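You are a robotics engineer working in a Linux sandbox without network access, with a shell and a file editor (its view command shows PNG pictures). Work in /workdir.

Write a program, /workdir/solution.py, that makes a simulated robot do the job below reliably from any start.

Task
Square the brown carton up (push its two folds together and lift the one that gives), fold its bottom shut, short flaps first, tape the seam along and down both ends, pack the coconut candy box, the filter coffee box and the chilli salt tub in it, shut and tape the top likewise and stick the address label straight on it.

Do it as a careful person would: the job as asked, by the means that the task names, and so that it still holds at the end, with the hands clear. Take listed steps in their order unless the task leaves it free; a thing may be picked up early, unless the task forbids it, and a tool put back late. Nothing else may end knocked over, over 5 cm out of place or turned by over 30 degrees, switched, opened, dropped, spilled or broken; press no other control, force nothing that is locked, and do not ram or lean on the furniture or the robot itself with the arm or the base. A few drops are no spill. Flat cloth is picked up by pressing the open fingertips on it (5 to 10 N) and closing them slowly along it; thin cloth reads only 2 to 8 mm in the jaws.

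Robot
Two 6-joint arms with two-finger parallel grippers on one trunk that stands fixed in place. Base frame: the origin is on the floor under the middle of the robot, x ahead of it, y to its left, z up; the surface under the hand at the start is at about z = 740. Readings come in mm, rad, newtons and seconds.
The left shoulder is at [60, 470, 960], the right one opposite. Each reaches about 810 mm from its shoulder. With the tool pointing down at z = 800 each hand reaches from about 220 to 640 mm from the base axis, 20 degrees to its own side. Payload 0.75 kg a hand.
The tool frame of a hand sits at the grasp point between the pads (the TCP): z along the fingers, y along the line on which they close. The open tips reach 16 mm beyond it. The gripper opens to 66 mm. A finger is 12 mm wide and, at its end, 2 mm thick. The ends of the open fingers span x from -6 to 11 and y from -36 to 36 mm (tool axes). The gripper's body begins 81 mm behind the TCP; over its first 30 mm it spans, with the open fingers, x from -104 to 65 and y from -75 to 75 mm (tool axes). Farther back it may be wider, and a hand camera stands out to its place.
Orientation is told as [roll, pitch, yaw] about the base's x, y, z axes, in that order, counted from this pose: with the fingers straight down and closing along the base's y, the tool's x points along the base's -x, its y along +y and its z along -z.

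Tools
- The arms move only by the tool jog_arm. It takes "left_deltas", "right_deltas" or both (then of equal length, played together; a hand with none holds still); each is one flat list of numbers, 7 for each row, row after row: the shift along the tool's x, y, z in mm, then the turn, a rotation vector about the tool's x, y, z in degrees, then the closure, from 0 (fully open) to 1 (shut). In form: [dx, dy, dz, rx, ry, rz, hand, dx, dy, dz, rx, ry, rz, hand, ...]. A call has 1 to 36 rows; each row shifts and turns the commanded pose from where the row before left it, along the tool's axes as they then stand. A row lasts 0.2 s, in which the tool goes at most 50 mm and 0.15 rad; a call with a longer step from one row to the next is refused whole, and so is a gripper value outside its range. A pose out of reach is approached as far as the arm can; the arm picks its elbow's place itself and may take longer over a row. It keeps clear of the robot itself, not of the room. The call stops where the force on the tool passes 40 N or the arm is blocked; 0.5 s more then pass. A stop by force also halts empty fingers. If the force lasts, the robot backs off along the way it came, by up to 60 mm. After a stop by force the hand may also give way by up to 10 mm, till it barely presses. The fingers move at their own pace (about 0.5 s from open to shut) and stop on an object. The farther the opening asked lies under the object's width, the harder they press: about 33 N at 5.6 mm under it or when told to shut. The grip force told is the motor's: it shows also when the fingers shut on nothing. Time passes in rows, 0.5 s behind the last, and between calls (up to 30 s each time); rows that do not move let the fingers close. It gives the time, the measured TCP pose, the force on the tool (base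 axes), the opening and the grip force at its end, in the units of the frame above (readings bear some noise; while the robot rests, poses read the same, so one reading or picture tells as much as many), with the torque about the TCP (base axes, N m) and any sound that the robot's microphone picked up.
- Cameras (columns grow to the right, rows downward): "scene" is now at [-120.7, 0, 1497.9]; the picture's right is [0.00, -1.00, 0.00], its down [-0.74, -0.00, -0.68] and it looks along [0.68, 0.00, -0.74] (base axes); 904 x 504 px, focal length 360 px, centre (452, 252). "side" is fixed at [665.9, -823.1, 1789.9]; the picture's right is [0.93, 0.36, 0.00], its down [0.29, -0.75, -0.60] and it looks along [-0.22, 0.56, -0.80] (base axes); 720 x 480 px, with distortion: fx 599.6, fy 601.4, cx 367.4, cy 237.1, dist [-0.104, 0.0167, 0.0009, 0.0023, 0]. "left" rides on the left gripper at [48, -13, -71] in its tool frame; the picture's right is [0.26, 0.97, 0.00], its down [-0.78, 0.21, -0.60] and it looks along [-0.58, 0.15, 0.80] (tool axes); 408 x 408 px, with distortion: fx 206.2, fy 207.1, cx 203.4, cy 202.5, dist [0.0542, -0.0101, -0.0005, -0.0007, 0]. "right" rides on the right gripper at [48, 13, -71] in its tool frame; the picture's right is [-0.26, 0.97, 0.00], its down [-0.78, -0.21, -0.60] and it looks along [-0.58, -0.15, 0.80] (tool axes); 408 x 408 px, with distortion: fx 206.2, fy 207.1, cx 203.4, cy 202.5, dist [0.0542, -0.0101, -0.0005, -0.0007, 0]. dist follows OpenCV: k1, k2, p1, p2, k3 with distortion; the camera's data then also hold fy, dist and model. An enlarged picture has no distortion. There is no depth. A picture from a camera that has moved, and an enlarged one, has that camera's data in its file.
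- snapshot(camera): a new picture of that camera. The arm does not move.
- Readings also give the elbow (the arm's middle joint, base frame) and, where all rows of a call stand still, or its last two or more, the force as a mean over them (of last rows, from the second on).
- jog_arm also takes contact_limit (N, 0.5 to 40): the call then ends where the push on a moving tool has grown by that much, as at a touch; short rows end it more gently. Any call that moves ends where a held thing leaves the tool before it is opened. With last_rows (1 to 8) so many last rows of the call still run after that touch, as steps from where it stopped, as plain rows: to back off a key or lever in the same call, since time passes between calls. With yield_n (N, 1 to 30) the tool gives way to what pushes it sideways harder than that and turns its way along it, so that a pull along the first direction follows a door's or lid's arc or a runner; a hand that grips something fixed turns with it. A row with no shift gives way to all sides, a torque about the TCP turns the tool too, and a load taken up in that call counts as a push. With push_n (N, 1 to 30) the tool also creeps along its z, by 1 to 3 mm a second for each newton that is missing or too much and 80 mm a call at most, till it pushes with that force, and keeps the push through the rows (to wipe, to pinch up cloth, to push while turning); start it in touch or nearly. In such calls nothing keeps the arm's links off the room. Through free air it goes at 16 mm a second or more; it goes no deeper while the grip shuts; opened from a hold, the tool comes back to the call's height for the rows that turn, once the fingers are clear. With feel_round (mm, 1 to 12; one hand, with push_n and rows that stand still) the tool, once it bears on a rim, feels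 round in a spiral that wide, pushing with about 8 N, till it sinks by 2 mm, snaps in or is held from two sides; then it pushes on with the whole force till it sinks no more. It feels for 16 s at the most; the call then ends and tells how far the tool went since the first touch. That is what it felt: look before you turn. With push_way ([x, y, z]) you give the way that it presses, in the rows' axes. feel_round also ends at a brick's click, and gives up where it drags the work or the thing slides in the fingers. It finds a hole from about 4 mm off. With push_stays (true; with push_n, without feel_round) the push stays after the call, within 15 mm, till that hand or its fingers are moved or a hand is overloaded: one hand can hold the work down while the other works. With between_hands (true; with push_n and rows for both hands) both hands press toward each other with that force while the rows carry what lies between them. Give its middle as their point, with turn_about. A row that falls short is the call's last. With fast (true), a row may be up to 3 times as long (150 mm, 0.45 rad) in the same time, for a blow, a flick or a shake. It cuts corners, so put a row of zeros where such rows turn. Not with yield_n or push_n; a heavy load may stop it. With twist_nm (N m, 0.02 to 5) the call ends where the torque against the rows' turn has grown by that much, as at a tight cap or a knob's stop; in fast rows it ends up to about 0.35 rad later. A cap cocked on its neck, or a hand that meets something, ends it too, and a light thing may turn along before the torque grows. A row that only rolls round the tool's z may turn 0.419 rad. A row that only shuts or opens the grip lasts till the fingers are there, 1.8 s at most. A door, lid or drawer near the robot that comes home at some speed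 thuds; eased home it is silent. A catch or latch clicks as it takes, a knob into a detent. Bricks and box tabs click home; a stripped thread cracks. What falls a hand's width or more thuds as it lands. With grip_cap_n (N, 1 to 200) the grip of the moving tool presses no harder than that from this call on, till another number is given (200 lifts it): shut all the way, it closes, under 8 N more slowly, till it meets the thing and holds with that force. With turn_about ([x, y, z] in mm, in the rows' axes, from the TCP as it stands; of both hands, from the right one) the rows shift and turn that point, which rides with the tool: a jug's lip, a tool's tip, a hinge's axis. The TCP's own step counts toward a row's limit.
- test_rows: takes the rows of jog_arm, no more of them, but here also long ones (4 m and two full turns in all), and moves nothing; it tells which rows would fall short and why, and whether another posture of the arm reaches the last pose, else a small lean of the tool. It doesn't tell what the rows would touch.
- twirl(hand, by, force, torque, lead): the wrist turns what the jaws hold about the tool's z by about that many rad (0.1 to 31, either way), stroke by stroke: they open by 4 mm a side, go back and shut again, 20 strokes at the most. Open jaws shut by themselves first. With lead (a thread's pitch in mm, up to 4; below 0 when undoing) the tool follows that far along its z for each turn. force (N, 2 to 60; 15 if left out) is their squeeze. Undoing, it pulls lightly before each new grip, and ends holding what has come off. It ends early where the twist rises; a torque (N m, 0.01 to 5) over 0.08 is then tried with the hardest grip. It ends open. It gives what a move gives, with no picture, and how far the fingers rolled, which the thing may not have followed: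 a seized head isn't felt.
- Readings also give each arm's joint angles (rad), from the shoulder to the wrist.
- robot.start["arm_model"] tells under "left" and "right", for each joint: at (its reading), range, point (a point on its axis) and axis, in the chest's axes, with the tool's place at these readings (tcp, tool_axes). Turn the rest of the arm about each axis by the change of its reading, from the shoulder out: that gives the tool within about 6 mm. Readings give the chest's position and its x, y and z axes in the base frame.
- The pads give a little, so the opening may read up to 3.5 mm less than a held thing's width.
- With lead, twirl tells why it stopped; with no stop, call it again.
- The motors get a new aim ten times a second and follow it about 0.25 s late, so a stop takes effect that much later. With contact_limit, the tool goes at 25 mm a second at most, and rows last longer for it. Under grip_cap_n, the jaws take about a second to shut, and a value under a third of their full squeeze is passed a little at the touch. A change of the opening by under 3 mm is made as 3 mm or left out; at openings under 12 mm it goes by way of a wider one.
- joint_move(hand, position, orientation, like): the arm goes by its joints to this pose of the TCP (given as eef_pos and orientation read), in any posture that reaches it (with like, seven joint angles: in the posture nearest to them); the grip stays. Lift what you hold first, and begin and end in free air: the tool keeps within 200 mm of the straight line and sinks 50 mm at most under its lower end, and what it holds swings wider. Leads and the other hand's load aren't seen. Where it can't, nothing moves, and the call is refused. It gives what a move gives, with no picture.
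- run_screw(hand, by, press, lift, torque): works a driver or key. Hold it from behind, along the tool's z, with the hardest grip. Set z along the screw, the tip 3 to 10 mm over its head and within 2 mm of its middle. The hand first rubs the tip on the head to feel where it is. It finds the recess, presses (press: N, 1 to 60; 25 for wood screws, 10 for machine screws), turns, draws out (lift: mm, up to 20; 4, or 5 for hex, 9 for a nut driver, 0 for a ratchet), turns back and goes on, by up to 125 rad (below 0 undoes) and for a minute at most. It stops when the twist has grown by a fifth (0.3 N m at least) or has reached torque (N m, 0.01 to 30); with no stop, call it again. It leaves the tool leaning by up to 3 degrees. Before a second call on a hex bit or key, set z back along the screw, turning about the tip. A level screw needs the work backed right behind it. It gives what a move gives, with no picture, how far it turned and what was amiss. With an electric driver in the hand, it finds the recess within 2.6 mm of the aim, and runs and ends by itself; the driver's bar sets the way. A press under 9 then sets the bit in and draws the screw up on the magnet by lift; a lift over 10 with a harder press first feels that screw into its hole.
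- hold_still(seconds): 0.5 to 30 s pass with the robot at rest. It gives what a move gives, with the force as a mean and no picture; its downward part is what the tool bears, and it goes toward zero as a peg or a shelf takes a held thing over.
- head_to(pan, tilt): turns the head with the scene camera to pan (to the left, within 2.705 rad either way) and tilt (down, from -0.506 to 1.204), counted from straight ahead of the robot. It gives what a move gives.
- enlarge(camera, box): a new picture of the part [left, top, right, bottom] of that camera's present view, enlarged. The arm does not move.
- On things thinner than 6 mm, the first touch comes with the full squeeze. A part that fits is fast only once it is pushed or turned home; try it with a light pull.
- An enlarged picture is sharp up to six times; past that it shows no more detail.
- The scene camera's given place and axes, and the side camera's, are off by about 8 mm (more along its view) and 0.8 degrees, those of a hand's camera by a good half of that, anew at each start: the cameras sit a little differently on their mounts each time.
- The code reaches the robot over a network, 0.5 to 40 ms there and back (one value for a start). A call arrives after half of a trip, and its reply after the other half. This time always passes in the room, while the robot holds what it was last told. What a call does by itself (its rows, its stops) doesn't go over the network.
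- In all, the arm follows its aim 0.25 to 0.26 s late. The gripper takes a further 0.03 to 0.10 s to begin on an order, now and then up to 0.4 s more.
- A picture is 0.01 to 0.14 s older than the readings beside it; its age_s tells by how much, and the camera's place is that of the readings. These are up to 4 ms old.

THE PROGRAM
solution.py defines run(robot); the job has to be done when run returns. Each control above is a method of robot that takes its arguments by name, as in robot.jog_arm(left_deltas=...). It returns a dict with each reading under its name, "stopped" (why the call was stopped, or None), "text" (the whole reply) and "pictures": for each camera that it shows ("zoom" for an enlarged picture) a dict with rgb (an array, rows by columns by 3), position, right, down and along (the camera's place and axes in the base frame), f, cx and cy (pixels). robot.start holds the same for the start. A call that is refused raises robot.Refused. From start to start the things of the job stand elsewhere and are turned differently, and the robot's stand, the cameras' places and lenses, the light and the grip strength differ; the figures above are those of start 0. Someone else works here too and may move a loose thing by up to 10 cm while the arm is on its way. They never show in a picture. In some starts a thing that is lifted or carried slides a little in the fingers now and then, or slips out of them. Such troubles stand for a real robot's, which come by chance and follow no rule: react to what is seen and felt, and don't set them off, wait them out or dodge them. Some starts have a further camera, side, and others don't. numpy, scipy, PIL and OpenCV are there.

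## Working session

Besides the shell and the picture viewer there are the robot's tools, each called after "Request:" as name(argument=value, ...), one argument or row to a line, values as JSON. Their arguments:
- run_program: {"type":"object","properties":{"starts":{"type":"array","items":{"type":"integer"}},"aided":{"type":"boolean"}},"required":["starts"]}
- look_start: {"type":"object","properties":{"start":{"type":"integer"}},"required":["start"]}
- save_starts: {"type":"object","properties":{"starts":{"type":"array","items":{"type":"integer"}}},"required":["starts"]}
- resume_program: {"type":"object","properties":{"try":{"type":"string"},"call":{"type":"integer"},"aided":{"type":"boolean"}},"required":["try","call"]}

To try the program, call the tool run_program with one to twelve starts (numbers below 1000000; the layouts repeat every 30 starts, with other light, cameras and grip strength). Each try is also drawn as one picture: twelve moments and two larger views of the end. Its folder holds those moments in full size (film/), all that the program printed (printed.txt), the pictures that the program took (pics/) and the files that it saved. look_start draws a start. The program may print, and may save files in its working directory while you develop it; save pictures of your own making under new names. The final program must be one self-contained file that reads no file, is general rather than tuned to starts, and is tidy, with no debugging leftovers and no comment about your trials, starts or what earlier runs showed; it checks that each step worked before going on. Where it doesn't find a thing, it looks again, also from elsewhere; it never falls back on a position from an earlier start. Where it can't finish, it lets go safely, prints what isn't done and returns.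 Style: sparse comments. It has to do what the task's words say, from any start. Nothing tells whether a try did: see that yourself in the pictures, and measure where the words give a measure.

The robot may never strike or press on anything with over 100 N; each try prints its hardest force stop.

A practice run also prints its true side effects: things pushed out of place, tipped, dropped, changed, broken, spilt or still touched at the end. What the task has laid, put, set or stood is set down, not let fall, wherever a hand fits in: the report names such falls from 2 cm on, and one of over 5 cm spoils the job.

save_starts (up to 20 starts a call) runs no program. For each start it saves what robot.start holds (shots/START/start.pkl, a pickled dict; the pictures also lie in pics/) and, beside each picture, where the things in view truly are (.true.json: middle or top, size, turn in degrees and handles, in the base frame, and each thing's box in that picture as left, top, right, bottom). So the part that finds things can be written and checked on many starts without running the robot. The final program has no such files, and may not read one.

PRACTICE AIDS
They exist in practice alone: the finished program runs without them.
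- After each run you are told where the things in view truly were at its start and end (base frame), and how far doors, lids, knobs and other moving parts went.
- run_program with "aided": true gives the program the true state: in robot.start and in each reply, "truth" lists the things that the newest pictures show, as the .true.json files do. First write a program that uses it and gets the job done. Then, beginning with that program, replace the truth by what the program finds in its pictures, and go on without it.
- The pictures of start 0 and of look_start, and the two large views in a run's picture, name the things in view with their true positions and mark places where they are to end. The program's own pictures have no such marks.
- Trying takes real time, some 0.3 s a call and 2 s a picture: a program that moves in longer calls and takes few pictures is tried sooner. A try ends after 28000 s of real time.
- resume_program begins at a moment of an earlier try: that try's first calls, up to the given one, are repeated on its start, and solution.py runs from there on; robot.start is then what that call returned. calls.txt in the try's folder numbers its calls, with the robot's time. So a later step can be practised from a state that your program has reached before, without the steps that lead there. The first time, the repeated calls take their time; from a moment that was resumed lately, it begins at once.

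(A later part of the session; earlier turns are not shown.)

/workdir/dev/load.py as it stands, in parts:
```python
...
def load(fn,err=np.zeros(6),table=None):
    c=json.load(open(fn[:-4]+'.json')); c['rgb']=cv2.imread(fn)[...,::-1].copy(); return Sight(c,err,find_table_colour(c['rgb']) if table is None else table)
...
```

```bash
cd /workdir && cat src/h_pack.py src/i_label.py
```

```text
# ---------------------------------------------------------------- packing

BITE, PACKING_DIP, FLOOR = 16, 65, -SHORT_HINGE

# The right end stays empty, for the short flap there is bent far in.
Slot = namedtuple('Slot', 'x y azimuth roll offset')
SLOTS = {CANDY.name: Slot(27, 48, 0, 14, 14), TUB.name: Slot(-49, -10, 180, 0, 0), COFFEE.name: Slot(32, -10, 0, 0, 0)}


def footprint(good, pose):
    return pose.place(cuboid(np.linspace(-.5, .5, 7) * good.length, np.linspace(-.5, .5, 3) * good.width, (0,)))


class Grasp(namedtuple('Grasp', 'good turn dip offset')):
    """How the fingers take a good across its width."""

    def on(self, pose, up=0, gap=OPEN):
        P = pose.at(*Rz(self.turn) @ vec(self.offset, 0, self.good.height / 2 - BITE))
        return Way(P + Z * up, pose.R @ aimed(self.turn, self.dip), gap)


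def grasps(job, good, pose, dips, offset=0):
    """The grasps that have room, the roomiest first."""
    options = [Grasp(good, turn, dip, offset) for dip in dips for turn in range(0, 360, 30 if good.axis == 'z' else 180)]
    rooms = {g: min(clearance(hand_points(g.on(pose, up)), obstacles(job, good)) for up in (0, 30, 60)) for g in options}
    return sorted((g for g in options if rooms[g] > 1), key=lambda g: -min(rooms[g], 8))


def into_carton(job, grasp, pose):
    box, (x, y, azimuth, roll, _) = job.box, SLOTS[grasp.good.name]
    R = box.R @ Rx(roll) @ aimed(azimuth, PACKING_DIP)
    low = FLOOR + grasp.good.height - BITE + 2 + roll / 3
    stops = (x / 2, y / 3, 185), (x * .7, y / 2, 100), (x * .9, y / 2, 30), (x, y, low + 20), (x, y, low)
    lifted = grasp.on(pose, 90, 0)
    beside = box.at(10, 205, 185) if pose.P[1] > box.P[1] + 205 else vec(*pose.P[:2], box.P[2] + 185)
    return [lifted, Way(beside, lifted.towards(Way(ZERO, R), 2)[0].R, 0)] + [Way(box.at(*stop), R, 0) for stop in stops]


def looking_in(job, good):
    azimuth = SLOTS[good.name].azimuth
    return Way(job.box.at(15 * cos(azimuth), 0, 180), aimed(azimuth - 10, 103), OPEN)


def packing_grasp(job, good, pose):
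    for grasp in grasps(job, good, pose, (PACKING_DIP,), SLOTS[good.name].offset):
        if job.right.best_posture([grasp.on(pose, 90), grasp.on(pose)] + into_carton(job, grasp, pose) + [looking_in(job, good)])[0] > .08:
            return grasp


def plan_handover(job, good):
    """A grasp for the left hand and a free place where the right hand can take the good."""
    pose, blocks = job.goods[good], obstacles(job, good)
    options = [g for g in grasps(job, good, pose, (85, 70, 55, 45))
               if job.left.best_posture([g.on(pose, 90), g.on(pose)])[0] > .08]
    places = [(x, y, yaw) for x in range(300, 521, 25) for y in range(-20, 171, 25) for yaw in (0, 30, 60) if x > job.edge + 50]
    for x, y, yaw in sorted(places, key=lambda p: math.hypot(p[0] - job.work[0], p[1] - 50) + abs(p[2] - 30)):
        there = Pose(vec(x, y, pose.P[2]), Rz(yaw))
        if not options or clearance(footprint(good, there), blocks) < 22 or not packing_grasp(job, good, there):
            continue
        for grasp in options:
            for turn in (0, -60) if good.axis == 'z' else (0, 180):
                place = Pose(there.P, there.R @ Rz(turn - grasp.turn))
                ways = [grasp.on(pose, 90), grasp.on(pose), grasp.on(pose, 90), grasp.on(place, 90), grasp.on(place)]
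                if clearance(hand_points(ways[-1]), blocks) > 5 and job.left.best_posture(ways)[0] > .08:
                    return grasp, place


def in_place(arm, good, pose, leeway):
    seen, quality = fit_good(arm.look(), good, [(*pose.P[:2], pose.yaw)], TABLE, ['table'])
    print('close', arm.side, good.colour, (seen.P - pose.P).round(1)[:2], round(wrap(seen.yaw - pose.yaw), 1), round(quality, 2), truth_good(arm, good, pose))  # DEV
    return quality > .5 and norm(seen.P - pose.P) < leeway and abs(wrap(seen.yaw - pose.yaw)) < .6 * leeway


def has_in_fingers(arm, good):
    return min(abs(arm.gap + 1.5 - size) for size in (good.width, good.height)) < 4


def pick(job, arm, grasp, entry, onward):
    """Take the good, if the hand's camera still finds it in its place."""
    good, pose = grasp.good, job.goods[grasp.good]
    arm.enter([entry.opened(OPEN), grasp.on(pose, 90), grasp.on(pose)] + onward)
    arm.go(grasp.on(pose, 90), grasp.on(pose, 42), step=20)
    if not in_place(arm, good, pose, 23):
        raise Failed(f'the {good.name} has been moved')
    arm.go(grasp.on(pose, 26), grasp.on(pose, 8), step=8)
    if arm.now.P[2] - arm.goal.P[2] < 5:
        arm.go(grasp.on(pose), step=8)
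        arm.grip(0, grip_cap_n=10)
    print('gripped', grasp[1:], lags(job))  # DEV
    if not has_in_fingers(arm, good) or not in_place(arm, good, pose, 38):
        arm.grip(OPEN)
        raise Failed(f'the {good.name} is not well in the fingers')


@contextmanager
def carrying(arm, good, ways):
    """Let go of the good afterwards; if it got no farther than half way, take it back to its place first."""
    start = arm.goal
    arm.load = TIP, Z * 1.2
    arm.mind(good.name)
    try:
        yield
    except Failed:
        if arm.held and arm.now.P[2] > ways[-1].P[2] + 25:
            arm.go(Way(vec(*arm.now.P[:2], ways[1].P[2])), ways[1], ways[0], start, step=15)
        raise
    finally:
        print('carried', lags(arm), truth_good(arm, good, Pose(ways[-1].P, np.eye(3))), truth_box(arm)[:30])  # DEV
        arm.load = ZERO, ZERO
        arm.grip(min(OPEN, max(arm.gap, good.width) + 12))


def put_in(job, grasp, pose):
    right, good = job.right, grasp.good
    ways = into_carton(job, grasp, pose)
    pick(job, right, grasp, ways[1], ways + [looking_in(job, good)])
    job.carried = good
    with carrying(right, good, ways):
        right.go(*ways[:3], step=22)
        see_box(job, STRAIGHT)
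        ways = into_carton(job, grasp, pose)
        if right.room(right.plan, ways[2:]) < 0:
            raise Failed('the carton has been moved out of reach')
        right.go(*ways[2:-2], step=22)
        right.go(*ways[-2:], step=12)
        if has_in_fingers(right, good):
            job.packed, job.carried = job.packed + [good], None
    right.go(*[way.opened(right.goal.gap) for way in ways[-2:1:-1]], step=20)
    if job.carried:
        look_inside(job, good)


def hand_over(job, grasp, place):
    left, good = job.left, grasp.good
    ways = [grasp.on(job.goods[good], 90, 0)] + [grasp.on(place, up, 0) for up in (90, 15, -1)]
    pick(job, left, grasp, ways[0], ways)
    job.goods[good] = place
    with carrying(left, good, ways):
        left.go(*ways[:-2], step=22)
        left.go(*ways[-2:], step=12)
    left.shift(Z * 90, step=20)


def drag(job, good):
    """Slide a good that is hemmed in to where it has more room, under the fingertips."""
    left, pose, blocks = job.left, job.goods[good], obstacles(job, good)

    def worth(shift):
        rooms = [clearance(footprint(good, pose) + shift * u, blocks) for u in (.25, .5, .75, 1)]
        end = pose.P + shift
        free = min(rooms) > 0 and end[0] > job.edge + 50
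        return free, min(rooms[-1], 70) - norm(end[:2] - (job.work[0], 170)) / 5

    shift = max((Rz(a) @ X * length for a in range(0, 360, 20) for length in (45, 90)), key=worth)
    top = Way(pose.at(0, 0, good.height / 2), aimed(heading(pose.P - SHOULDER['left']), 62), 16)
    path = [top.moved(Z * 15), top.pushing(-Z * 5), top.moved(shift).pushing(unit(shift) * 2 - Z * 5), top.moved(shift + Z * 20)]
    left.enter([top.moved(Z * 90)] + path)
    left.go(*path, step=10)


def look_inside(job, good):
    """Count the good as packed if the carton shows more of its colour from above than the others account for."""
    right, box, view = job.right, job.box, looking_in(job, good)
    if right.parked:
        right.enter([view.moved(Z * 20), view])
    right.go(view)
    sight = right.look()
    Image.fromarray(sight.rgb).save(f'in{job.rig.n}.png')  # DEV

    def colour(g):
        return 'green' if g.colour == 'green' else 'warm'

    def top(g):
        return g.length * g.width * (math.pi / 4 if g.axis == 'z' else 1)

    inside = sight.draw([box.place(cuboid((-80, 80), (-110, 110), (FLOOR, FLOOR + 55)))]) > 0
    shown = sum(area for area, _ in sight.blobs(sight.colour(colour(good)) & inside, box.P[2] + FLOOR + 40, 300))
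    print('inside', good.colour, round(shown), [round(top(g)) for g in job.packed + [good]], truth_good(job, good, box))  # DEV
    if shown > sum(top(g) for g in job.packed if colour(g) == colour(good)) + .4 * top(good):
        job.packed.append(good)
    job.carried = None


def pack_next(job):
    """Pack the first good that can be got at, or bring it nearer to that."""
    for good, pose in job.goods.items():
        if grasp := packing_grasp(job, good, pose):
            return put_in(job, grasp, pose)
        if plan := plan_handover(job, good):
            return hand_over(job, *plan)
    drag(job, next(iter(job.goods)))


def pack(job):
    if job.carried:
        see_box(job, STRAIGHT)
        look_inside(job, job.carried)
    for _ in range(12):
        job.rig.withdraw()
        if len(job.packed) == len(GOODS):
            return
        centred(job, STRAIGHT)
        see_label(job)
        see_goods(job)
        pack_next(job)
    raise Failed('the goods did not get into the carton')


# ---------------------------------------------------------------- the label

def pinching(label, x, z, dip, gap=0):
    """The fingers above and below the near end of a label at that pose."""
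    return Way(label.at(x, 0, z), label.R @ aimed(0, dip) @ Rz(90), gap)


def label_place(box):
    return Pose(box.at(-39, 0, LID), box.R @ Rz(-90))


def laying(place):
    """The drooping end touches first, and stays where it is while the rest comes down."""
    return [pinching(place, *s) for s in ((-100, 110, 8), (-36, 58, 8), (-36, 32, 8), (-39, 12, 28))]


def take_label(job, label):
    left = job.left
    path = [pinching(label, *s) for s in ((-95, 90, 30, 26), (-80, -3, 24, 26), (-42, -3, 24, 26), (-45, 35, 24), (-60, 110, 15))]
    left.enter(path + laying(label_place(job.box)))
    left.go(path[1], step=20)
    share = job.rig.look(label.P, 240).share([label.place(LABEL)], 'white')
    print('label share', round(share, 2))  # DEV
    if share < .45:
        raise Failed('the label has been moved')
    left.go(path[2], step=10)
    left.grip(0, grip_cap_n=200)
    print('pinch', lags(job), truth_label(job, label))  # DEV
    left.go(path[3], step=10)
    left.go(path[4], step=20)


def fetch_label(job):
    """Bring the label over the carton, from its feeder unless the fingers are shut on it already."""
    left, pinched = job.left, not job.left.goal.gap
    box = see_box(job, SHUT) if pinched else centred(job, SHUT)
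    try:
        label = see_label(job)
    except Failed:
        if not pinched:
            raise
        left.enter(laying(label_place(box)))
    else:
        take_label(job, label)
    left.go(*laying(label_place(box))[:2], step=20, hold=3)


def find_held_label(sight, way):
    """The pose that the label in the fingers would have if it lay level."""
    level = Pose(way.P, Rz(heading(way.R[:, 2])))

    def pose(along, aside, yaw):
        return Pose(level.at(0, aside, 0), level.R @ Rz(yaw)).at(42 + along, 0, 0), level.R @ Rz(yaw)

    def shape(along, aside, yaw, droop):
        P, R = pose(along, aside, yaw)
        start, parts = P - R @ vec(57, 0, -2), []
        for dip in (8, 8 + droop * .7, 8 + droop):
            parts.append(Pose(start, R @ Ry(dip)).place(cuboid((0, 38), (-38, 38), (0,))))
            start = start + R @ Ry(dip) @ X * 38
        return parts

    x, quality = sight.fit([(shape, ['white'], ['card', 'table'])], [(0, 0, yaw, 30) for yaw in (-20, 0, 20)], (4, 4, 4, 8))
    print('held label', x.round(1), round(quality, 2))  # DEV
    if quality < .8:
        raise Failed('the label is not seen in the fingers')
    return x


def stick_label(job):
    rig, left, right = job.rig, job.left, job.right

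    def pressing(x, z=0, force=0, gap=36):
        place = label_place(job.box)
        return Way(place.at(x, 0, z), place.R @ aimed(180, 65), gap, -Z * force)

    def dab(x):
        right.go(pressing(x, 20), pressing(x), pressing(x, 0, 12), step=12, hold=3)
        print('dab', lags(job), truth_label(job, place))  # DEV
        right.go(pressing(x), pressing(x, 20), step=12)

    rig.withdraw()
    fetch_label(job)
    right.enter([pressing(110, 90), pressing(38, 25), pressing(-45)])
    box = see_box(job, SHUT)
    place = label_place(box)
    along, aside, yaw, _ = find_held_label(rig.look(left.now.P + vec(0, -45, -15), 220), left.now)
    R = place.R @ Rz(-yaw)
    hand = Pose(place.at(-42 - along, 0, 0) + R @ vec(42, -aside, 0), R)
    print(truth_label(job, place))  # DEV
    path = laying(hand)
    left.go(*path[1:], step=8, turn=.06)
    print('laid', lags(job), truth_label(job, place))  # DEV
    dab(38)
    dab(4)
    left.go(path[-1].moved(Z * 3).opened(12), hold=3)
    left.go(pinching(hand, -80, 24, 28, 12), pinching(hand, -150, 80, 28, 12), step=12)
    dab(-38)
    hold = holding_flaps(box).moved(box.R @ Y * 14)
    left.go(hold.moved(vec(0, 40, 70)), hold.moved(Z * 15), hold, hold.pushing(-Z * 20), step=20)
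    for gap in (16, 56):
        right.go(pressing(-48, 15, 0, gap), pressing(-48, 0, 0, gap), pressing(-48, 0, 6, gap), pressing(48, 0, 6, gap),
                 pressing(48, 0, 0, gap), pressing(48, 20, 0, gap), step=12)
        print('wiped', lags(job), truth_label(job, place), truth_box(job)[:34])  # DEV
    rig.withdraw()
    check_label(job)


def check_label(job):
    place = label_place(see_box(job, SHUT))
    label = search(job.rig, lambda sight: find_label(sight, place.P[2], lambda p: norm(p - place.P[:2]) < 60), place.P)
    print('label at', ((label.P - place.P) @ job.box.R).round(1), round(wrap(label.yaw - place.yaw, 180), 1), truth_label(job, place))  # DEV
    shot(job, 'end', job.box.at(0, 0, 30), 300)  # DEV
    if abs(wrap(label.yaw - place.yaw, 180)) > 8:
        raise Failed('the label is not straight')
```

```bash
cd /workdir && cat > dev/walls.py <<'EOF'
# hand-camera pictures of both end walls from the last check of each taping
import sys,glob,json
from PIL import Image, ImageDraw
import numpy as np
run=sys.argv[1]; ds=sorted(glob.glob(f'/workdir/runs/{run}_start*')); S=200
out=Image.new('RGB',(S*8,S*((len(ds)+1)//2)))
for i,d in enumerate(ds):
    fs=sorted(glob.glob(d+'/pics/*_zoom.png'))
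    hand=[]
    for f in fs:
        j=json.load(open(f[:-4]+'.json'))
        hand.append((int(f.split('/')[-1][:3]) if f.split('/')[-1][3]=='_' else int(f.split('/')[-1][:4]),f,j['position']))
    hand.sort()
    pairs=[(a,b) for a,b in zip(hand,hand[1:]) if b[0]==a[0]+1 and a[2][2]<1100 and b[2][2]<1100 and a[2][1]-b[2][1]>300]
    packs=[h[0] for h in hand if h[2][2]<1100 and not any(h in p for p in pairs) and h[0]>pairs[0][0][0]]
    bottom=[p for p in pairs if p[0][0]<packs[0]][-1]; top=pairs[-1]
    for k,h in enumerate(bottom+top):
        im=Image.open(h[1]).convert('RGB').resize((S,S)); ImageDraw.Draw(im).text((4,4),d.split('start')[-1]+' '+['botL','botR','topL','topR'][k],fill='yellow')
        out.paste(im,((i%2*4+k)*S,i//2*S))
out.save('/workdir/v/walls.png')
EOF
python3 dev/walls.py 097
```

```text
(no output)
```

View /workdir/v/walls.png

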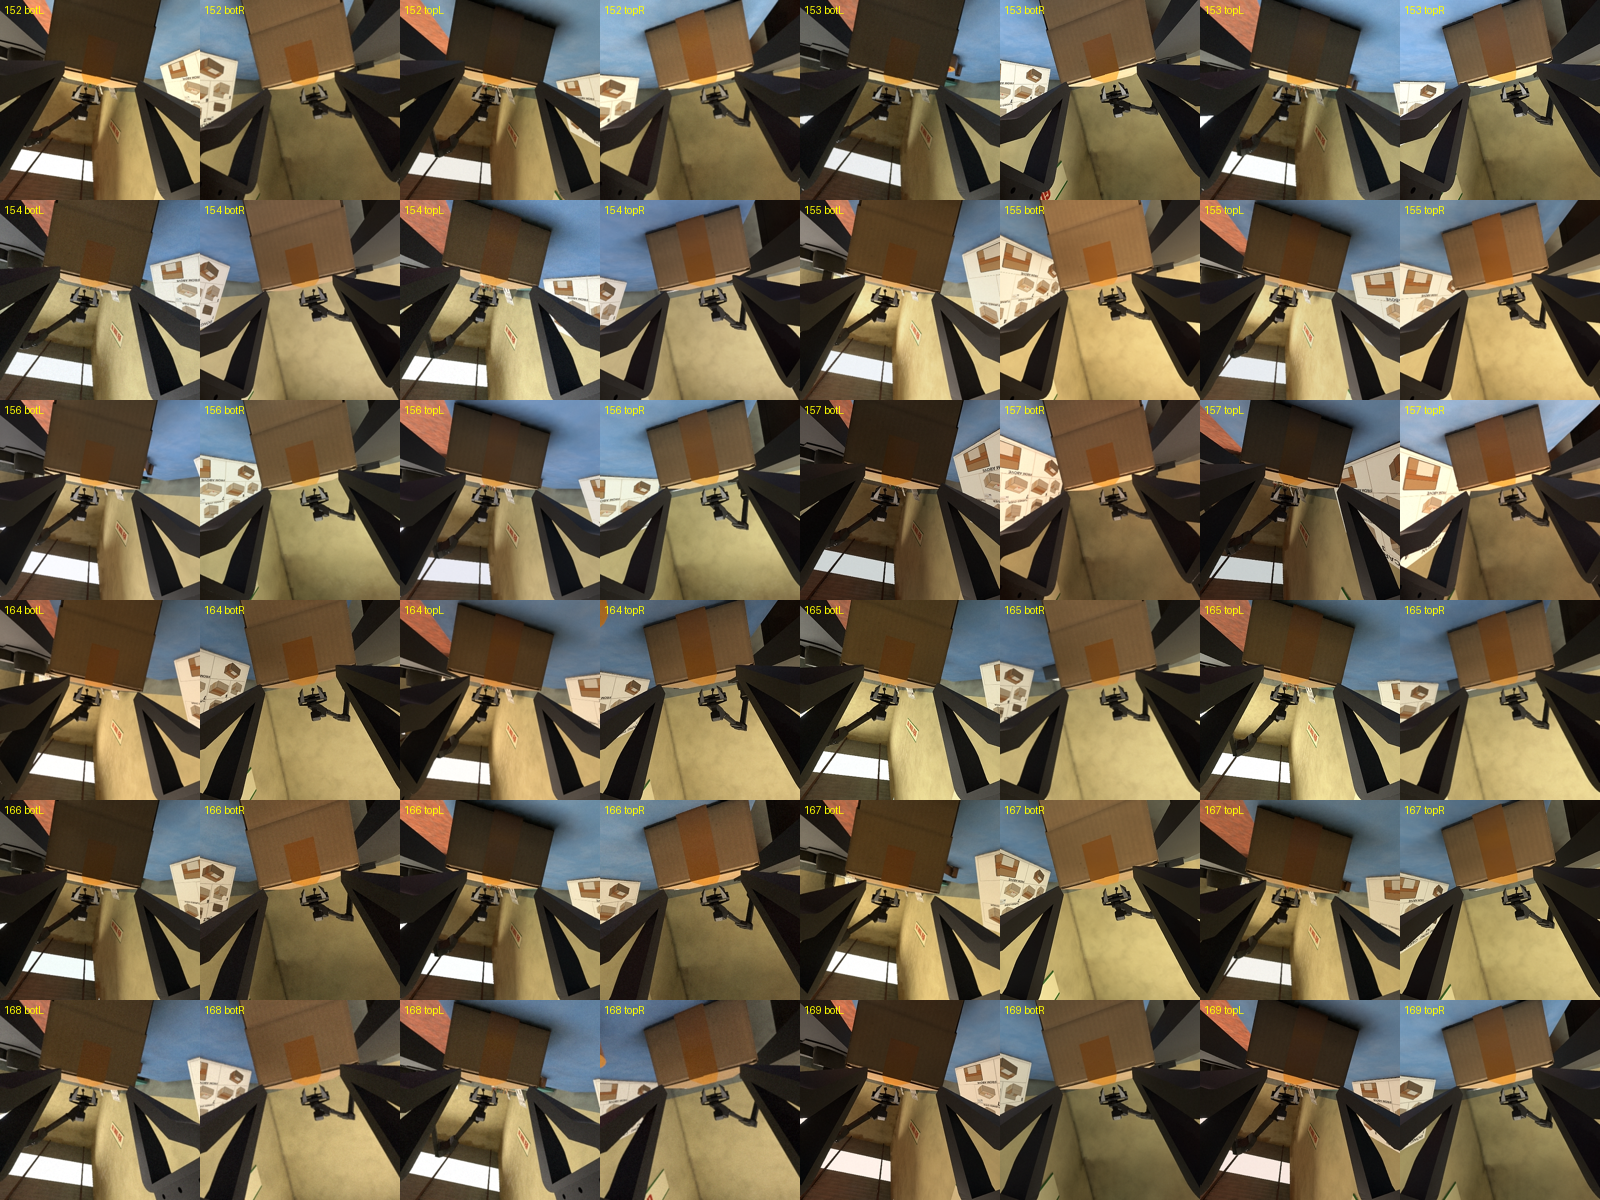

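```bash
cd /workdir && cat src/c_vision.py | grep -v '# DEV$'
```

```text
# ---------------------------------------------------------------- shapes

TABLE, WORK_Y = 740, -220
HALF_LENGTH, HALF_WIDTH, BOARD, FLAP = 110, 80, 3, 80
LONG_HINGE, SHORT_HINGE = 51, 47
STRAIGHT, SHUT = (0, 0, 0, 0), (90, 90, 90, 90)

GUN_HEIGHT = 769
GRIP, HUB, ROLLER = vec(-85, -17, 0), vec(35, 9, 0), vec(140, -50, 0)
GUN_HANDLE = cuboid((-153, -23), (-28, -6), (-16, 16))
GUN_ROLL = cylinder(*HUB[:2], 54, (-24, 24))
GUN_DISC = cylinder(*HUB[:2], 33, (24,))
GUN_NOSE = np.vstack([cylinder(*ROLLER[:2], 11, (-24, 24)), cuboid((70,), (-30, 20), (-24,))])
GUN_PLATE = np.array([(x, y, -29) for x, y in ((-42, -34), (-42, 26), (70, 26), (150, -47), (142, -58))], float)
GUN_RESTS = (np.eye(3), GUN_HEIGHT), (Rx(180), 766), (Ry(-21) @ Rx(-90), 789), (Ry(48) @ Rx(-90), 827)

LABEL_HEIGHT = 815
LABEL = cuboid((-57, 57), (-38, 38), (0,))

Good = namedtuple('Good', 'name colour length width height axis')
CANDY = Good('coconut candy box', 'green', 110, 50, 34, None)
COFFEE = Good('filter coffee box', 'red', 90, 52, 40, None)
TUB = Good('chilli salt tub', 'card', 54, 54, 46, 'z')
GOODS = CANDY, COFFEE, TUB

HAND_BODY = np.vstack([cuboid((-37, 20), range(-75, 76, 30), (-75, -97)), cuboid((-100, -70), (-22, 22), (-94,)),
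                       cuboid((-113, 60), (-22, 22), (-117,)), cuboid((60,), (0,), (-75,)), cuboid((-35, 35), (-35, 35), (-140, -200))])
FINGER_SECTIONS = (0, 6, 2, 16), (-4, 9, 7, 6), (-8, 12, 12, -4), (-17, 20, 22, -27), (-27, 27, 26, -50)


class Pose(namedtuple('Pose', 'P R')):
    def at(self, x, y, z):
        return self.P + self.R @ vec(x, y, z)

    def place(self, points):
        return self.P + points @ self.R.T

    @property
    def yaw(self):
        return heading(self.R[:, 1]) - 90


TRUNK = Pose(vec(0, 0, 900), np.eye(3)), vec(170, 700, 300)


def on_its_side(good):
    return good._replace(width=good.height, height=good.width, axis=good.axis and 'y')


def good_shape(good):
    x, y, z = (vec(-.5, .5) * size for size in good[2:5])
    if good.axis == 'z':
        return cylinder(0, 0, x[1], z)
    return cylinder(0, 0, x[1], y) @ Rx(90) if good.axis else cuboid(x, y, z)


def carton_shape(corner, upper, lower):
    """The panels of the carton: y along its length, z along the tube; flaps in the order far, left, near, right."""
    across = vec(sin(corner), -cos(corner), 0) * HALF_WIDTH
    corners = [across - Y * HALF_LENGTH, across + Y * HALF_LENGTH, Y * HALF_LENGTH - across, -Y * HALF_LENGTH - across]
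    panels = []
    for i, hinge in enumerate((LONG_HINGE, SHORT_HINGE) * 2):
        a, b = corners[i], corners[(i + 1) % 4]
        along = unit(b - a)
        out = vec(along[1], -along[0], 0)
        edge = np.array([a - along * 2, b + along * 2])
        panels.append(np.vstack([edge + Z * z + out * t for z in (hinge, -hinge) for t in (0, BOARD)]))
        edge = np.array([a + along * 2, b - along * 2])
        for up, fold in ((Z, upper[i]), (-Z, lower[i])):
            way, face = up * cos(fold) - out * sin(fold), out * cos(fold) + up * sin(fold)
            panels.append(np.vstack([edge + up * hinge + way * r + face * t for r in (0, FLAP) for t in (0, BOARD)]))
    return np.array(panels)


def lying_shape(x, y, yaw, corner, tilt=0):
    """The carton on its side, by the middle of the wall that it lies on; tilt lifts it about its left fold."""
    R = Rz(yaw) @ Rx(-tilt)
    fold = vec(x, y, TABLE + BOARD) + Rz(yaw) @ Y * HALF_LENGTH
    centre = fold + R @ vec(0, -HALF_LENGTH - HALF_WIDTH * cos(corner), HALF_WIDTH * sin(corner))
    return Pose(centre, R @ Ry(-90)).place(carton_shape(corner, STRAIGHT, STRAIGHT))


def hand_points(way):
    fingers = [cuboid((back, front), vec(-1, 1) * (way.gap / 2 + thick), (z,)) for back, front, thick, z in FINGER_SECTIONS]
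    return Pose(way.P - way.R @ TIP, way.R).place(np.vstack([*fingers, HAND_BODY]))


def clearance(points, blocks):
    """How near the points come to the blocks (pose, half sizes)."""
    beyond = [np.abs((points - pose.P) @ pose.R) - half for pose, half in blocks]
    return min((np.linalg.norm(np.maximum(d, 0), axis=1) + np.minimum(d.max(1), 0)).min() for d in beyond)


def finger_shape(side, gap, length=1., margin=0.):
    tip = cuboid((-margin, 6 + margin), (-margin, 1 + margin), (16 + margin,))
    root = cuboid((-9 - margin, 14 + margin), (-margin, 9.5 + margin), (-8,))
    return (np.vstack([tip, tip + (root - tip) * length]) + Y * gap / 2) * vec(1, side, 1)


# ---------------------------------------------------------------- vision

def find_table_colour(rgb):
    """The table is the bluest thing in view."""
    logs = np.log(cv2.GaussianBlur(rgb.astype(np.float32), (0, 0), 1.5) + 4).reshape(-1, 3)
    logs = logs[logs[:, 2] > np.percentile(logs[:, 2], 80) - .6]
    blue = logs[:, 2] - logs[:, 0]
    return np.median(logs[blue > np.percentile(blue, 97) - .15], 0)


def covered(masks):
    """Each mask less those that follow it."""
    return [mask * (sum(masks[i + 1:]) == 0) for i, mask in enumerate(masks)]


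class Sight:
    """A picture with its camera; colours are judged against the blue of the table."""

    def __init__(self, picture, error, table_colour=None):
        self.rgb, self.picture = picture['rgb'], picture
        self.focal, self.centre = picture['f'], vec(picture['cx'], picture['cy'])
        self.table_colour, self.classes = table_colour, None
        self.correct(error)

    def correct(self, error):
        axes = np.array([self.picture[k] for k in ('right', 'down', 'along')], float)
        self.origin, self.axes = vec(*self.picture['position']) + error[:3] @ axes, rot(error[3:]) @ axes

    def project(self, P):
        d = (P - self.origin) @ self.axes.T
        return self.centre + self.focal * d[..., :2] / d[..., 2:]

    def scale(self, P):
        return self.focal / ((P - self.origin) @ self.axes[2])

    def ground(self, u, z):
        ray = np.concatenate([(u - self.centre) / self.focal, np.ones_like(u[..., :1])], -1) @ self.axes
        return self.origin + ray * (z - self.origin[2]) / ray[..., 2:]

    def colour(self, *names):
        if self.classes is None:
            logs = np.log(cv2.GaussianBlur(self.rgb.astype(np.float32), (0, 0), .8) + 4)
            r, light, b = np.moveaxis(logs - self.table_colour, -1, 0)
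            r, b = r - light, b - light
            red = (r > .55) & (b > np.interp(r, (.55, .72, 1.4), (-.42, -.7, -1.04)))
            white = (self.rgb.min(2) > 235) | (light > .25) & (b - r < -.28) & (r > .08) & (r < .4) & (b > -.36)
            card = ~red & ((r > .36) & (b < np.where(light > -.5, -.45, -.64)) | (light > .15) & (r > .15) & (b < -.36))
            self.classes = {'table': ~white & (b - r > -.28) & (b > -.25) & (r > -.2), 'green': (r < .02) & (b < -.42),
                            'red': red, 'white': white, 'card': card, 'orange': card & (r > .74) & (b < -.95),
                            'warm': r + b / 2 > .3}
        return np.any([self.classes[name] for name in names], 0)

    def weight(self, own, others):
        """How much each pixel speaks for a part of those own colours; a colour named again counts again."""
        return sum(self.colour(name) * np.float32(sign) for names, sign in ((own, 1), (others, -1)) for name in names)

    def tint(self, points):
        """The median hue about these points, whatever the light's strength."""
        u = self.project(points).astype(np.float32)[None]
        logs = np.log(cv2.remap(self.rgb, u[..., 0], u[..., 1], cv2.INTER_LINEAR)[0] + 4.)
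        return np.median(logs[:, ::2] - logs[:, 1:2], 0)

    def blobs(self, mask, z, least):
        """Patches of at least that many mm2 at height z, largest first: (area, points on that plane)."""
        mask = cv2.morphologyEx(mask.astype(np.uint8), cv2.MORPH_OPEN, np.ones((3, 3)))
        found = []
        for contour in cv2.findContours(mask, cv2.RETR_EXTERNAL, cv2.CHAIN_APPROX_NONE)[0]:
            points = self.ground(contour[:, 0].astype(float), z)
            area = cv2.contourArea(points[:, :2].astype(np.float32))
            if area > least:
                found.append((area, points))
        return sorted(found, key=lambda blob: -blob[0])

    def draw(self, parts, size=None, corner=0, zoom=1):
        """The silhouette of convex parts, in the picture or in a window of it."""
        mask = np.zeros(size or self.rgb.shape[:2], np.uint8)
        for part in parts:
            u = (self.project(part) - corner) * zoom
            cv2.fillConvexPoly(mask, cv2.convexHull((u * 16).astype(np.int32)), 1, cv2.LINE_8, 4)
        return mask.astype(np.float32)

    def share(self, parts, *names):
        """Which part of the silhouette has one of these colours."""
        mask = self.draw(parts)
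        return float((mask * self.colour(*names)).sum() / max(mask.sum(), 1))

    def explained(self, parts, name):
        """Which part of the patches of that colour that it overlaps the silhouette covers."""
        mask = cv2.dilate(self.draw(parts), np.ones((7, 7))) > 0
        patches = cv2.connectedComponents(cv2.erode(self.colour(name).astype(np.uint8), np.ones((5, 5))))[1]
        return float(mask[np.isin(patches, patches[mask]) & (patches > 0)].sum()) / max(np.isin(patches, patches[mask & (patches > 0)]).sum(), 1)

    def fit(self, layers, starts, steps, rounds=5, doubt=None, covering=False):
        """Find the parameters for which the silhouettes cover most of their own colours and least of others.

        layers: (parameters -> convex parts, own colours, other colours). doubt: how far the parameters may
        lie from the start. Gives the parameters and how well they fit, 1 at best.
        """
        u = self.project(np.vstack([part for shape, _, _ in layers for s in starts for part in shape(*s)]))
        margin = 20 + .15 * np.ptp(u, axis=0).max()
        corner, end = (np.clip(bound, 0, self.rgb.shape[1::-1]) for bound in (u.min(0) - margin, u.max(0) + margin))
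        extent = np.maximum(end - corner, 20)
        zoom = 360 / math.sqrt(extent.prod())
        size = tuple(int(n) for n in extent * zoom)
        weights = [cv2.warpAffine(self.weight(*colours), np.c_[np.eye(2), -corner] * zoom, size).ravel() for _, *colours in layers]

        def masks(x):
            drawn = [self.draw(shape(*x), size[::-1], corner, zoom).ravel() for shape, _, _ in layers]
            return covered(drawn) if covering else drawn

        def gain(x, start):
            total = sum(m @ w for m, w in zip(masks(x), weights))
            return total if doubt is None else total - 20 * (((x - start) / doubt) ** 2).sum()

        def climb(x, start, steps, rounds):
            best, moves = gain(x, start), list(np.diag(steps))
            for _ in range(rounds):
                for _ in range(12):
                    origin = x
                    for move in moves + [None]:
                        move = x - origin if move is None else move
                        for sign in (1, -1):
                            while move.any() and (value := gain(x + sign * move, start)) > best:
                                x, best = x + sign * move, value
                    if x is origin:
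                        break
                moves = [move / 2 for move in moves]
            return best, x, start

        steps = vec(*steps)
        rough = sorted((climb(vec(*s), vec(*s), steps, 1) for s in starts), key=lambda o: -o[0])
        x = max((climb(x, start, steps / 2, rounds - 1) for _, x, start in rough[:3]), key=lambda o: o[0])[1]
        right, known, area = np.sum([(m @ w, m @ np.abs(w), m.sum()) for m, w in zip(masks(x), weights)], 0)
        return x, float(right / max(known, .3 * area, 1))

    def fingertips(self, way, reach):
        """Where the two fingertips of a hand at about `way` show: (side, pixel) for those seen clearly."""
        hand = Pose(way.P - way.R @ TIP, way.R)
        bright = cv2.GaussianBlur(self.rgb, (0, 0), 1).max(2).astype(np.float32)
        levels = vec(.5, .62, .74, .86) * min(np.percentile(bright, 70), 170)
        scale = self.scale(way.P)
        n, span = int(36 * scale), int(reach * scale)
        scores, expected = [], []
        for side in (1, -1):
            u = self.project(hand.at(TIP[0], side * way.gap / 2, TIP[2]))
            finger, halo, longer = (self.draw([hand.place(finger_shape(side, way.gap, *size))], (2 * n + 1,) * 2, u - n)
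                                    for size in ((1, 0), (.9, 3.5), (1.8, 0)))
            halo *= 1 - longer
            patch = cv2.getRectSubPix(bright, (2 * (n + span) + 1,) * 2, tuple(u))
            darks = [1 / (1 + np.exp((patch - float(level)) / 6)) for level in levels]
            scores.append(np.max([cv2.matchTemplate(dark, finger / finger.sum() - halo / halo.sum(), cv2.TM_CCORR) for dark in darks], 0))
            expected.append(u)
        slack = np.ones((int(8 * scale) | 1,) * 2, np.uint8)
        near = np.zeros_like(scores[0])
        near[cv2.minMaxLoc(sum(cv2.dilate(s, slack) for s in scores))[3][::-1]] = 1
        peaks = [cv2.minMaxLoc(s * cv2.dilate(near, slack)) for s in scores]
        return [(side, u + peak[3] - span) for side, u, peak in zip((1, -1), expected, peaks) if peak[1] > .78]


def middle(points):
    return vec(*cv2.minAreaRect(points[:, :2].astype(np.float32))[0])


def find_lying(sight, guess, free):
    """The carton on its side: x, y, yaw, corner angle, tilt; `free` says which of them are sought."""
    def filled(x):
        full = vec(*guess[0])
        full[free] = x
        full[3] = np.clip(full[3], 0, 137)
        return full

    def shape(*x):
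        return lying_shape(*filled(x))

    x, quality = sight.fit([(shape, ['card'], ['table'])], [vec(*g)[free] for g in guess], vec(8, 8, 4, 6, 3)[free],
                           doubt=vec(30, 30, 4, 90, 90)[free])
    if quality < .9 or sight.explained(shape(*x), 'card') < .8:
        raise Failed('the carton is not seen lying on the table')
    return filled(x)


def find_flat(sight):
    for _, points in sight.blobs(sight.colour('card'), TABLE + 9, 40000):
        x, y = middle(points)
        guess = [(*(vec(x, y, 0) + Rz(yaw) @ Y * HALF_WIDTH)[:2], yaw, 2, 0) for yaw in (-50, -25, 0, 25, 50)]
        return find_lying(sight, guess, [0, 1, 2])[:3]
    raise Failed('the flat carton is not seen')


def fit_good(sight, good, starts, floor, others):
    def pose(x, y, yaw):
        return Pose(vec(x, y, floor + good.height / 2), Rz(yaw))

    layer = lambda *x: [pose(*x).place(good_shape(good))], [good.colour], others
    x, quality = sight.fit([layer], starts, (4, 4, 8 * (good.axis != 'z')))
    return pose(*x), quality


def find_good(sight, good, ignored):
    """The good as it stands or lies, and its pose."""
    hidden = cv2.dilate(sight.draw(ignored), np.ones((11, 11))) > 0
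    mask = cv2.morphologyEx((sight.colour(good.colour) & ~hidden).astype(np.uint8), cv2.MORPH_CLOSE, np.ones((5, 5)))
    options = []
    for area, outline in sight.blobs(mask, TABLE + good.height / 2, .4 * good.length * good.width):
        if area > 3 * good.length * good.width or good.axis and sight.share([outline], 'orange') < .03:
            continue
        patch = sight.draw([outline])
        for form, bonus in ((good, 0), (on_its_side(good), -.1)):
            starts = [(*middle(outline), yaw) for yaw in range(0, 180, 180 if form.axis == 'z' else 30)]
            pose, quality = fit_good(sight, form, starts, TABLE, ['table'])
            drawn = sight.draw([pose.place(good_shape(form))])
            common = (patch * drawn).sum()
            options.append((quality * common / patch.sum() * (common / drawn.sum()) ** .4 + bonus, form, pose))
    quality, form, pose = max(options, key=lambda o: o[0], default=(0, None, None))
    if quality < .72:
        raise Failed(f'the {good.name} is not seen')
    return form, pose


def find_gun(sight, known=None):
    def pose(x, y, yaw):
        return Pose(vec(x, y, GUN_HEIGHT) - Rz(yaw) @ HUB, Rz(yaw))

    def layer(part, own, others):
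        return lambda *x: [pose(*x).place(part)], own, others

    layers = [layer(GUN_HANDLE, ['red'], ['table']), layer(GUN_ROLL, ['card', 'red'], ['table']), layer(GUN_DISC, ['red'], ['card'])]
    guesses = [[(*middle(outline), yaw) for yaw in range(-60, 91, 15)]
               for area, outline in sight.blobs(sight.colour('red'), GUN_HEIGHT + 24, 1500)
               if area < 5000 and sight.share([cylinder(*middle(outline), 52, (GUN_HEIGHT + 24,))], 'card') > .3]
    for starts in guesses + ([[(*known.at(*HUB)[:2], known.yaw)]] if known else []):
        x, quality = sight.fit(layers, starts, (6, 6, 4))
        if quality > .85 and sight.share(layers[0][0](*x), 'red') > .25 and sight.share(layers[1][0](*x), 'card') > .2:
            return pose(*x)
    raise Failed('the tape gun is not seen')


def find_fallen_gun(sight, carton):
    """The gun on its plate, upside down, or on edge with its handle down or up; the shiny plate may show any colour."""
    shown = cv2.dilate(sight.draw(carton), np.ones((9, 9))) == 0
    table = [outline for _, outline in sight.blobs(sight.colour('table'), TABLE, 8000)]
    sight.classes = {name: mask & shown for name, mask in sight.classes.items()}
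    sight.classes['red'] &= sight.draw(table and [np.vstack(table)]) > 0

    def fitted(rest, height, outline):
        def pose(x, y, yaw):
            return Pose(vec(x, y, height), Rz(yaw) @ rest)

        def layer(from_hub, from_plate, own, others):
            def shape(*x):
                gun = pose(*x)
                return [gun.place(part) for part in (from_hub if (sight.origin - gun.P) @ gun.R[:, 2] > 0 else from_plate)]
            return shape, own, others

        layers = [layer([GUN_ROLL, GUN_NOSE], [GUN_ROLL, GUN_NOSE], ['card'], ['table', 'red']),
                  layer([GUN_HANDLE, GUN_DISC], [GUN_HANDLE, GUN_DISC * vec(1, 1, -1)], ['red'] * 4, ['table', 'card']),
                  layer([], [GUN_PLATE], ['card', 'white'], [])]
        starts = [(*middle(sight.ground(sight.project(outline), height + (rest @ spot)[2])) - (Rz(yaw) @ rest @ spot)[:2], yaw)
                  for yaw in range(0, 360, 30) for spot in (GRIP, HUB)]
        x, quality = sight.fit(layers, starts, (10, 10, 8), covering=True)
        masks = covered([sight.draw(shape(*x)) for shape, _, _ in layers])
        roll, red, plate = ((mask * sight.weight(*colours)).sum() for mask, (_, *colours) in zip(masks, layers))
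        return (roll + red + plate) * (quality > .8 and red > 4000 * sight.scale(outline[0]) ** 2), pose(*x)

    options = [fitted(*rest, outline) for area, outline in sight.blobs(sight.colour('red'), GUN_HEIGHT, 500)
               if area < 12000 and middle(outline)[1] < -120 for rest in GUN_RESTS]
    support, gun = max(options, key=lambda o: o[0], default=(0, None))
    if support <= 0:
        raise Failed('the tape gun is not seen')
    return gun


def find_label(sight, z, wanted):
    mask = cv2.morphologyEx(sight.colour('white').astype(np.uint8), cv2.MORPH_CLOSE, np.ones((7, 7)))
    for area, outline in sight.blobs(mask, z, 5000):
        centre, size, angle = cv2.minAreaRect(outline[:, :2].astype(np.float32))
        if abs(max(size) - 114) < 14 and abs(min(size) - 76) < 10 and wanted(vec(*centre)):
            return Pose(vec(*centre, z), Rz(wrap(angle + 90 * (size[1] > size[0]), 180)))
    raise Failed('the label is not seen')


def find_table_edge(sight):
    """The x of the table's near edge where the carton is worked on; the blue rim below it shows 20 mm nearer."""
    xs, ys = np.mgrid[150:450:2., -620:350:10.]
    u = sight.project(np.dstack([xs, ys, np.full_like(xs, TABLE)])).astype(np.float32)
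    blue = cv2.remap(sight.colour('table').astype(np.uint8), u[..., 0], u[..., 1], cv2.INTER_NEAREST)
    solid = cv2.erode(blue, np.ones((5, 1), np.uint8))
    seen = solid.any(0)
    if seen.sum() < 20:
        raise Failed('the table is not seen')
    lines = [xs[solid.argmax(0), 0][seen] - slope * (ys[0, seen] - WORK_Y) for slope in np.linspace(-.2, .2, 41)]
    edges = max(lines, key=lambda e: (np.abs(e - np.percentile(e, 25)) < 4).sum())
    return float(np.percentile(edges, 25)) + 16
```

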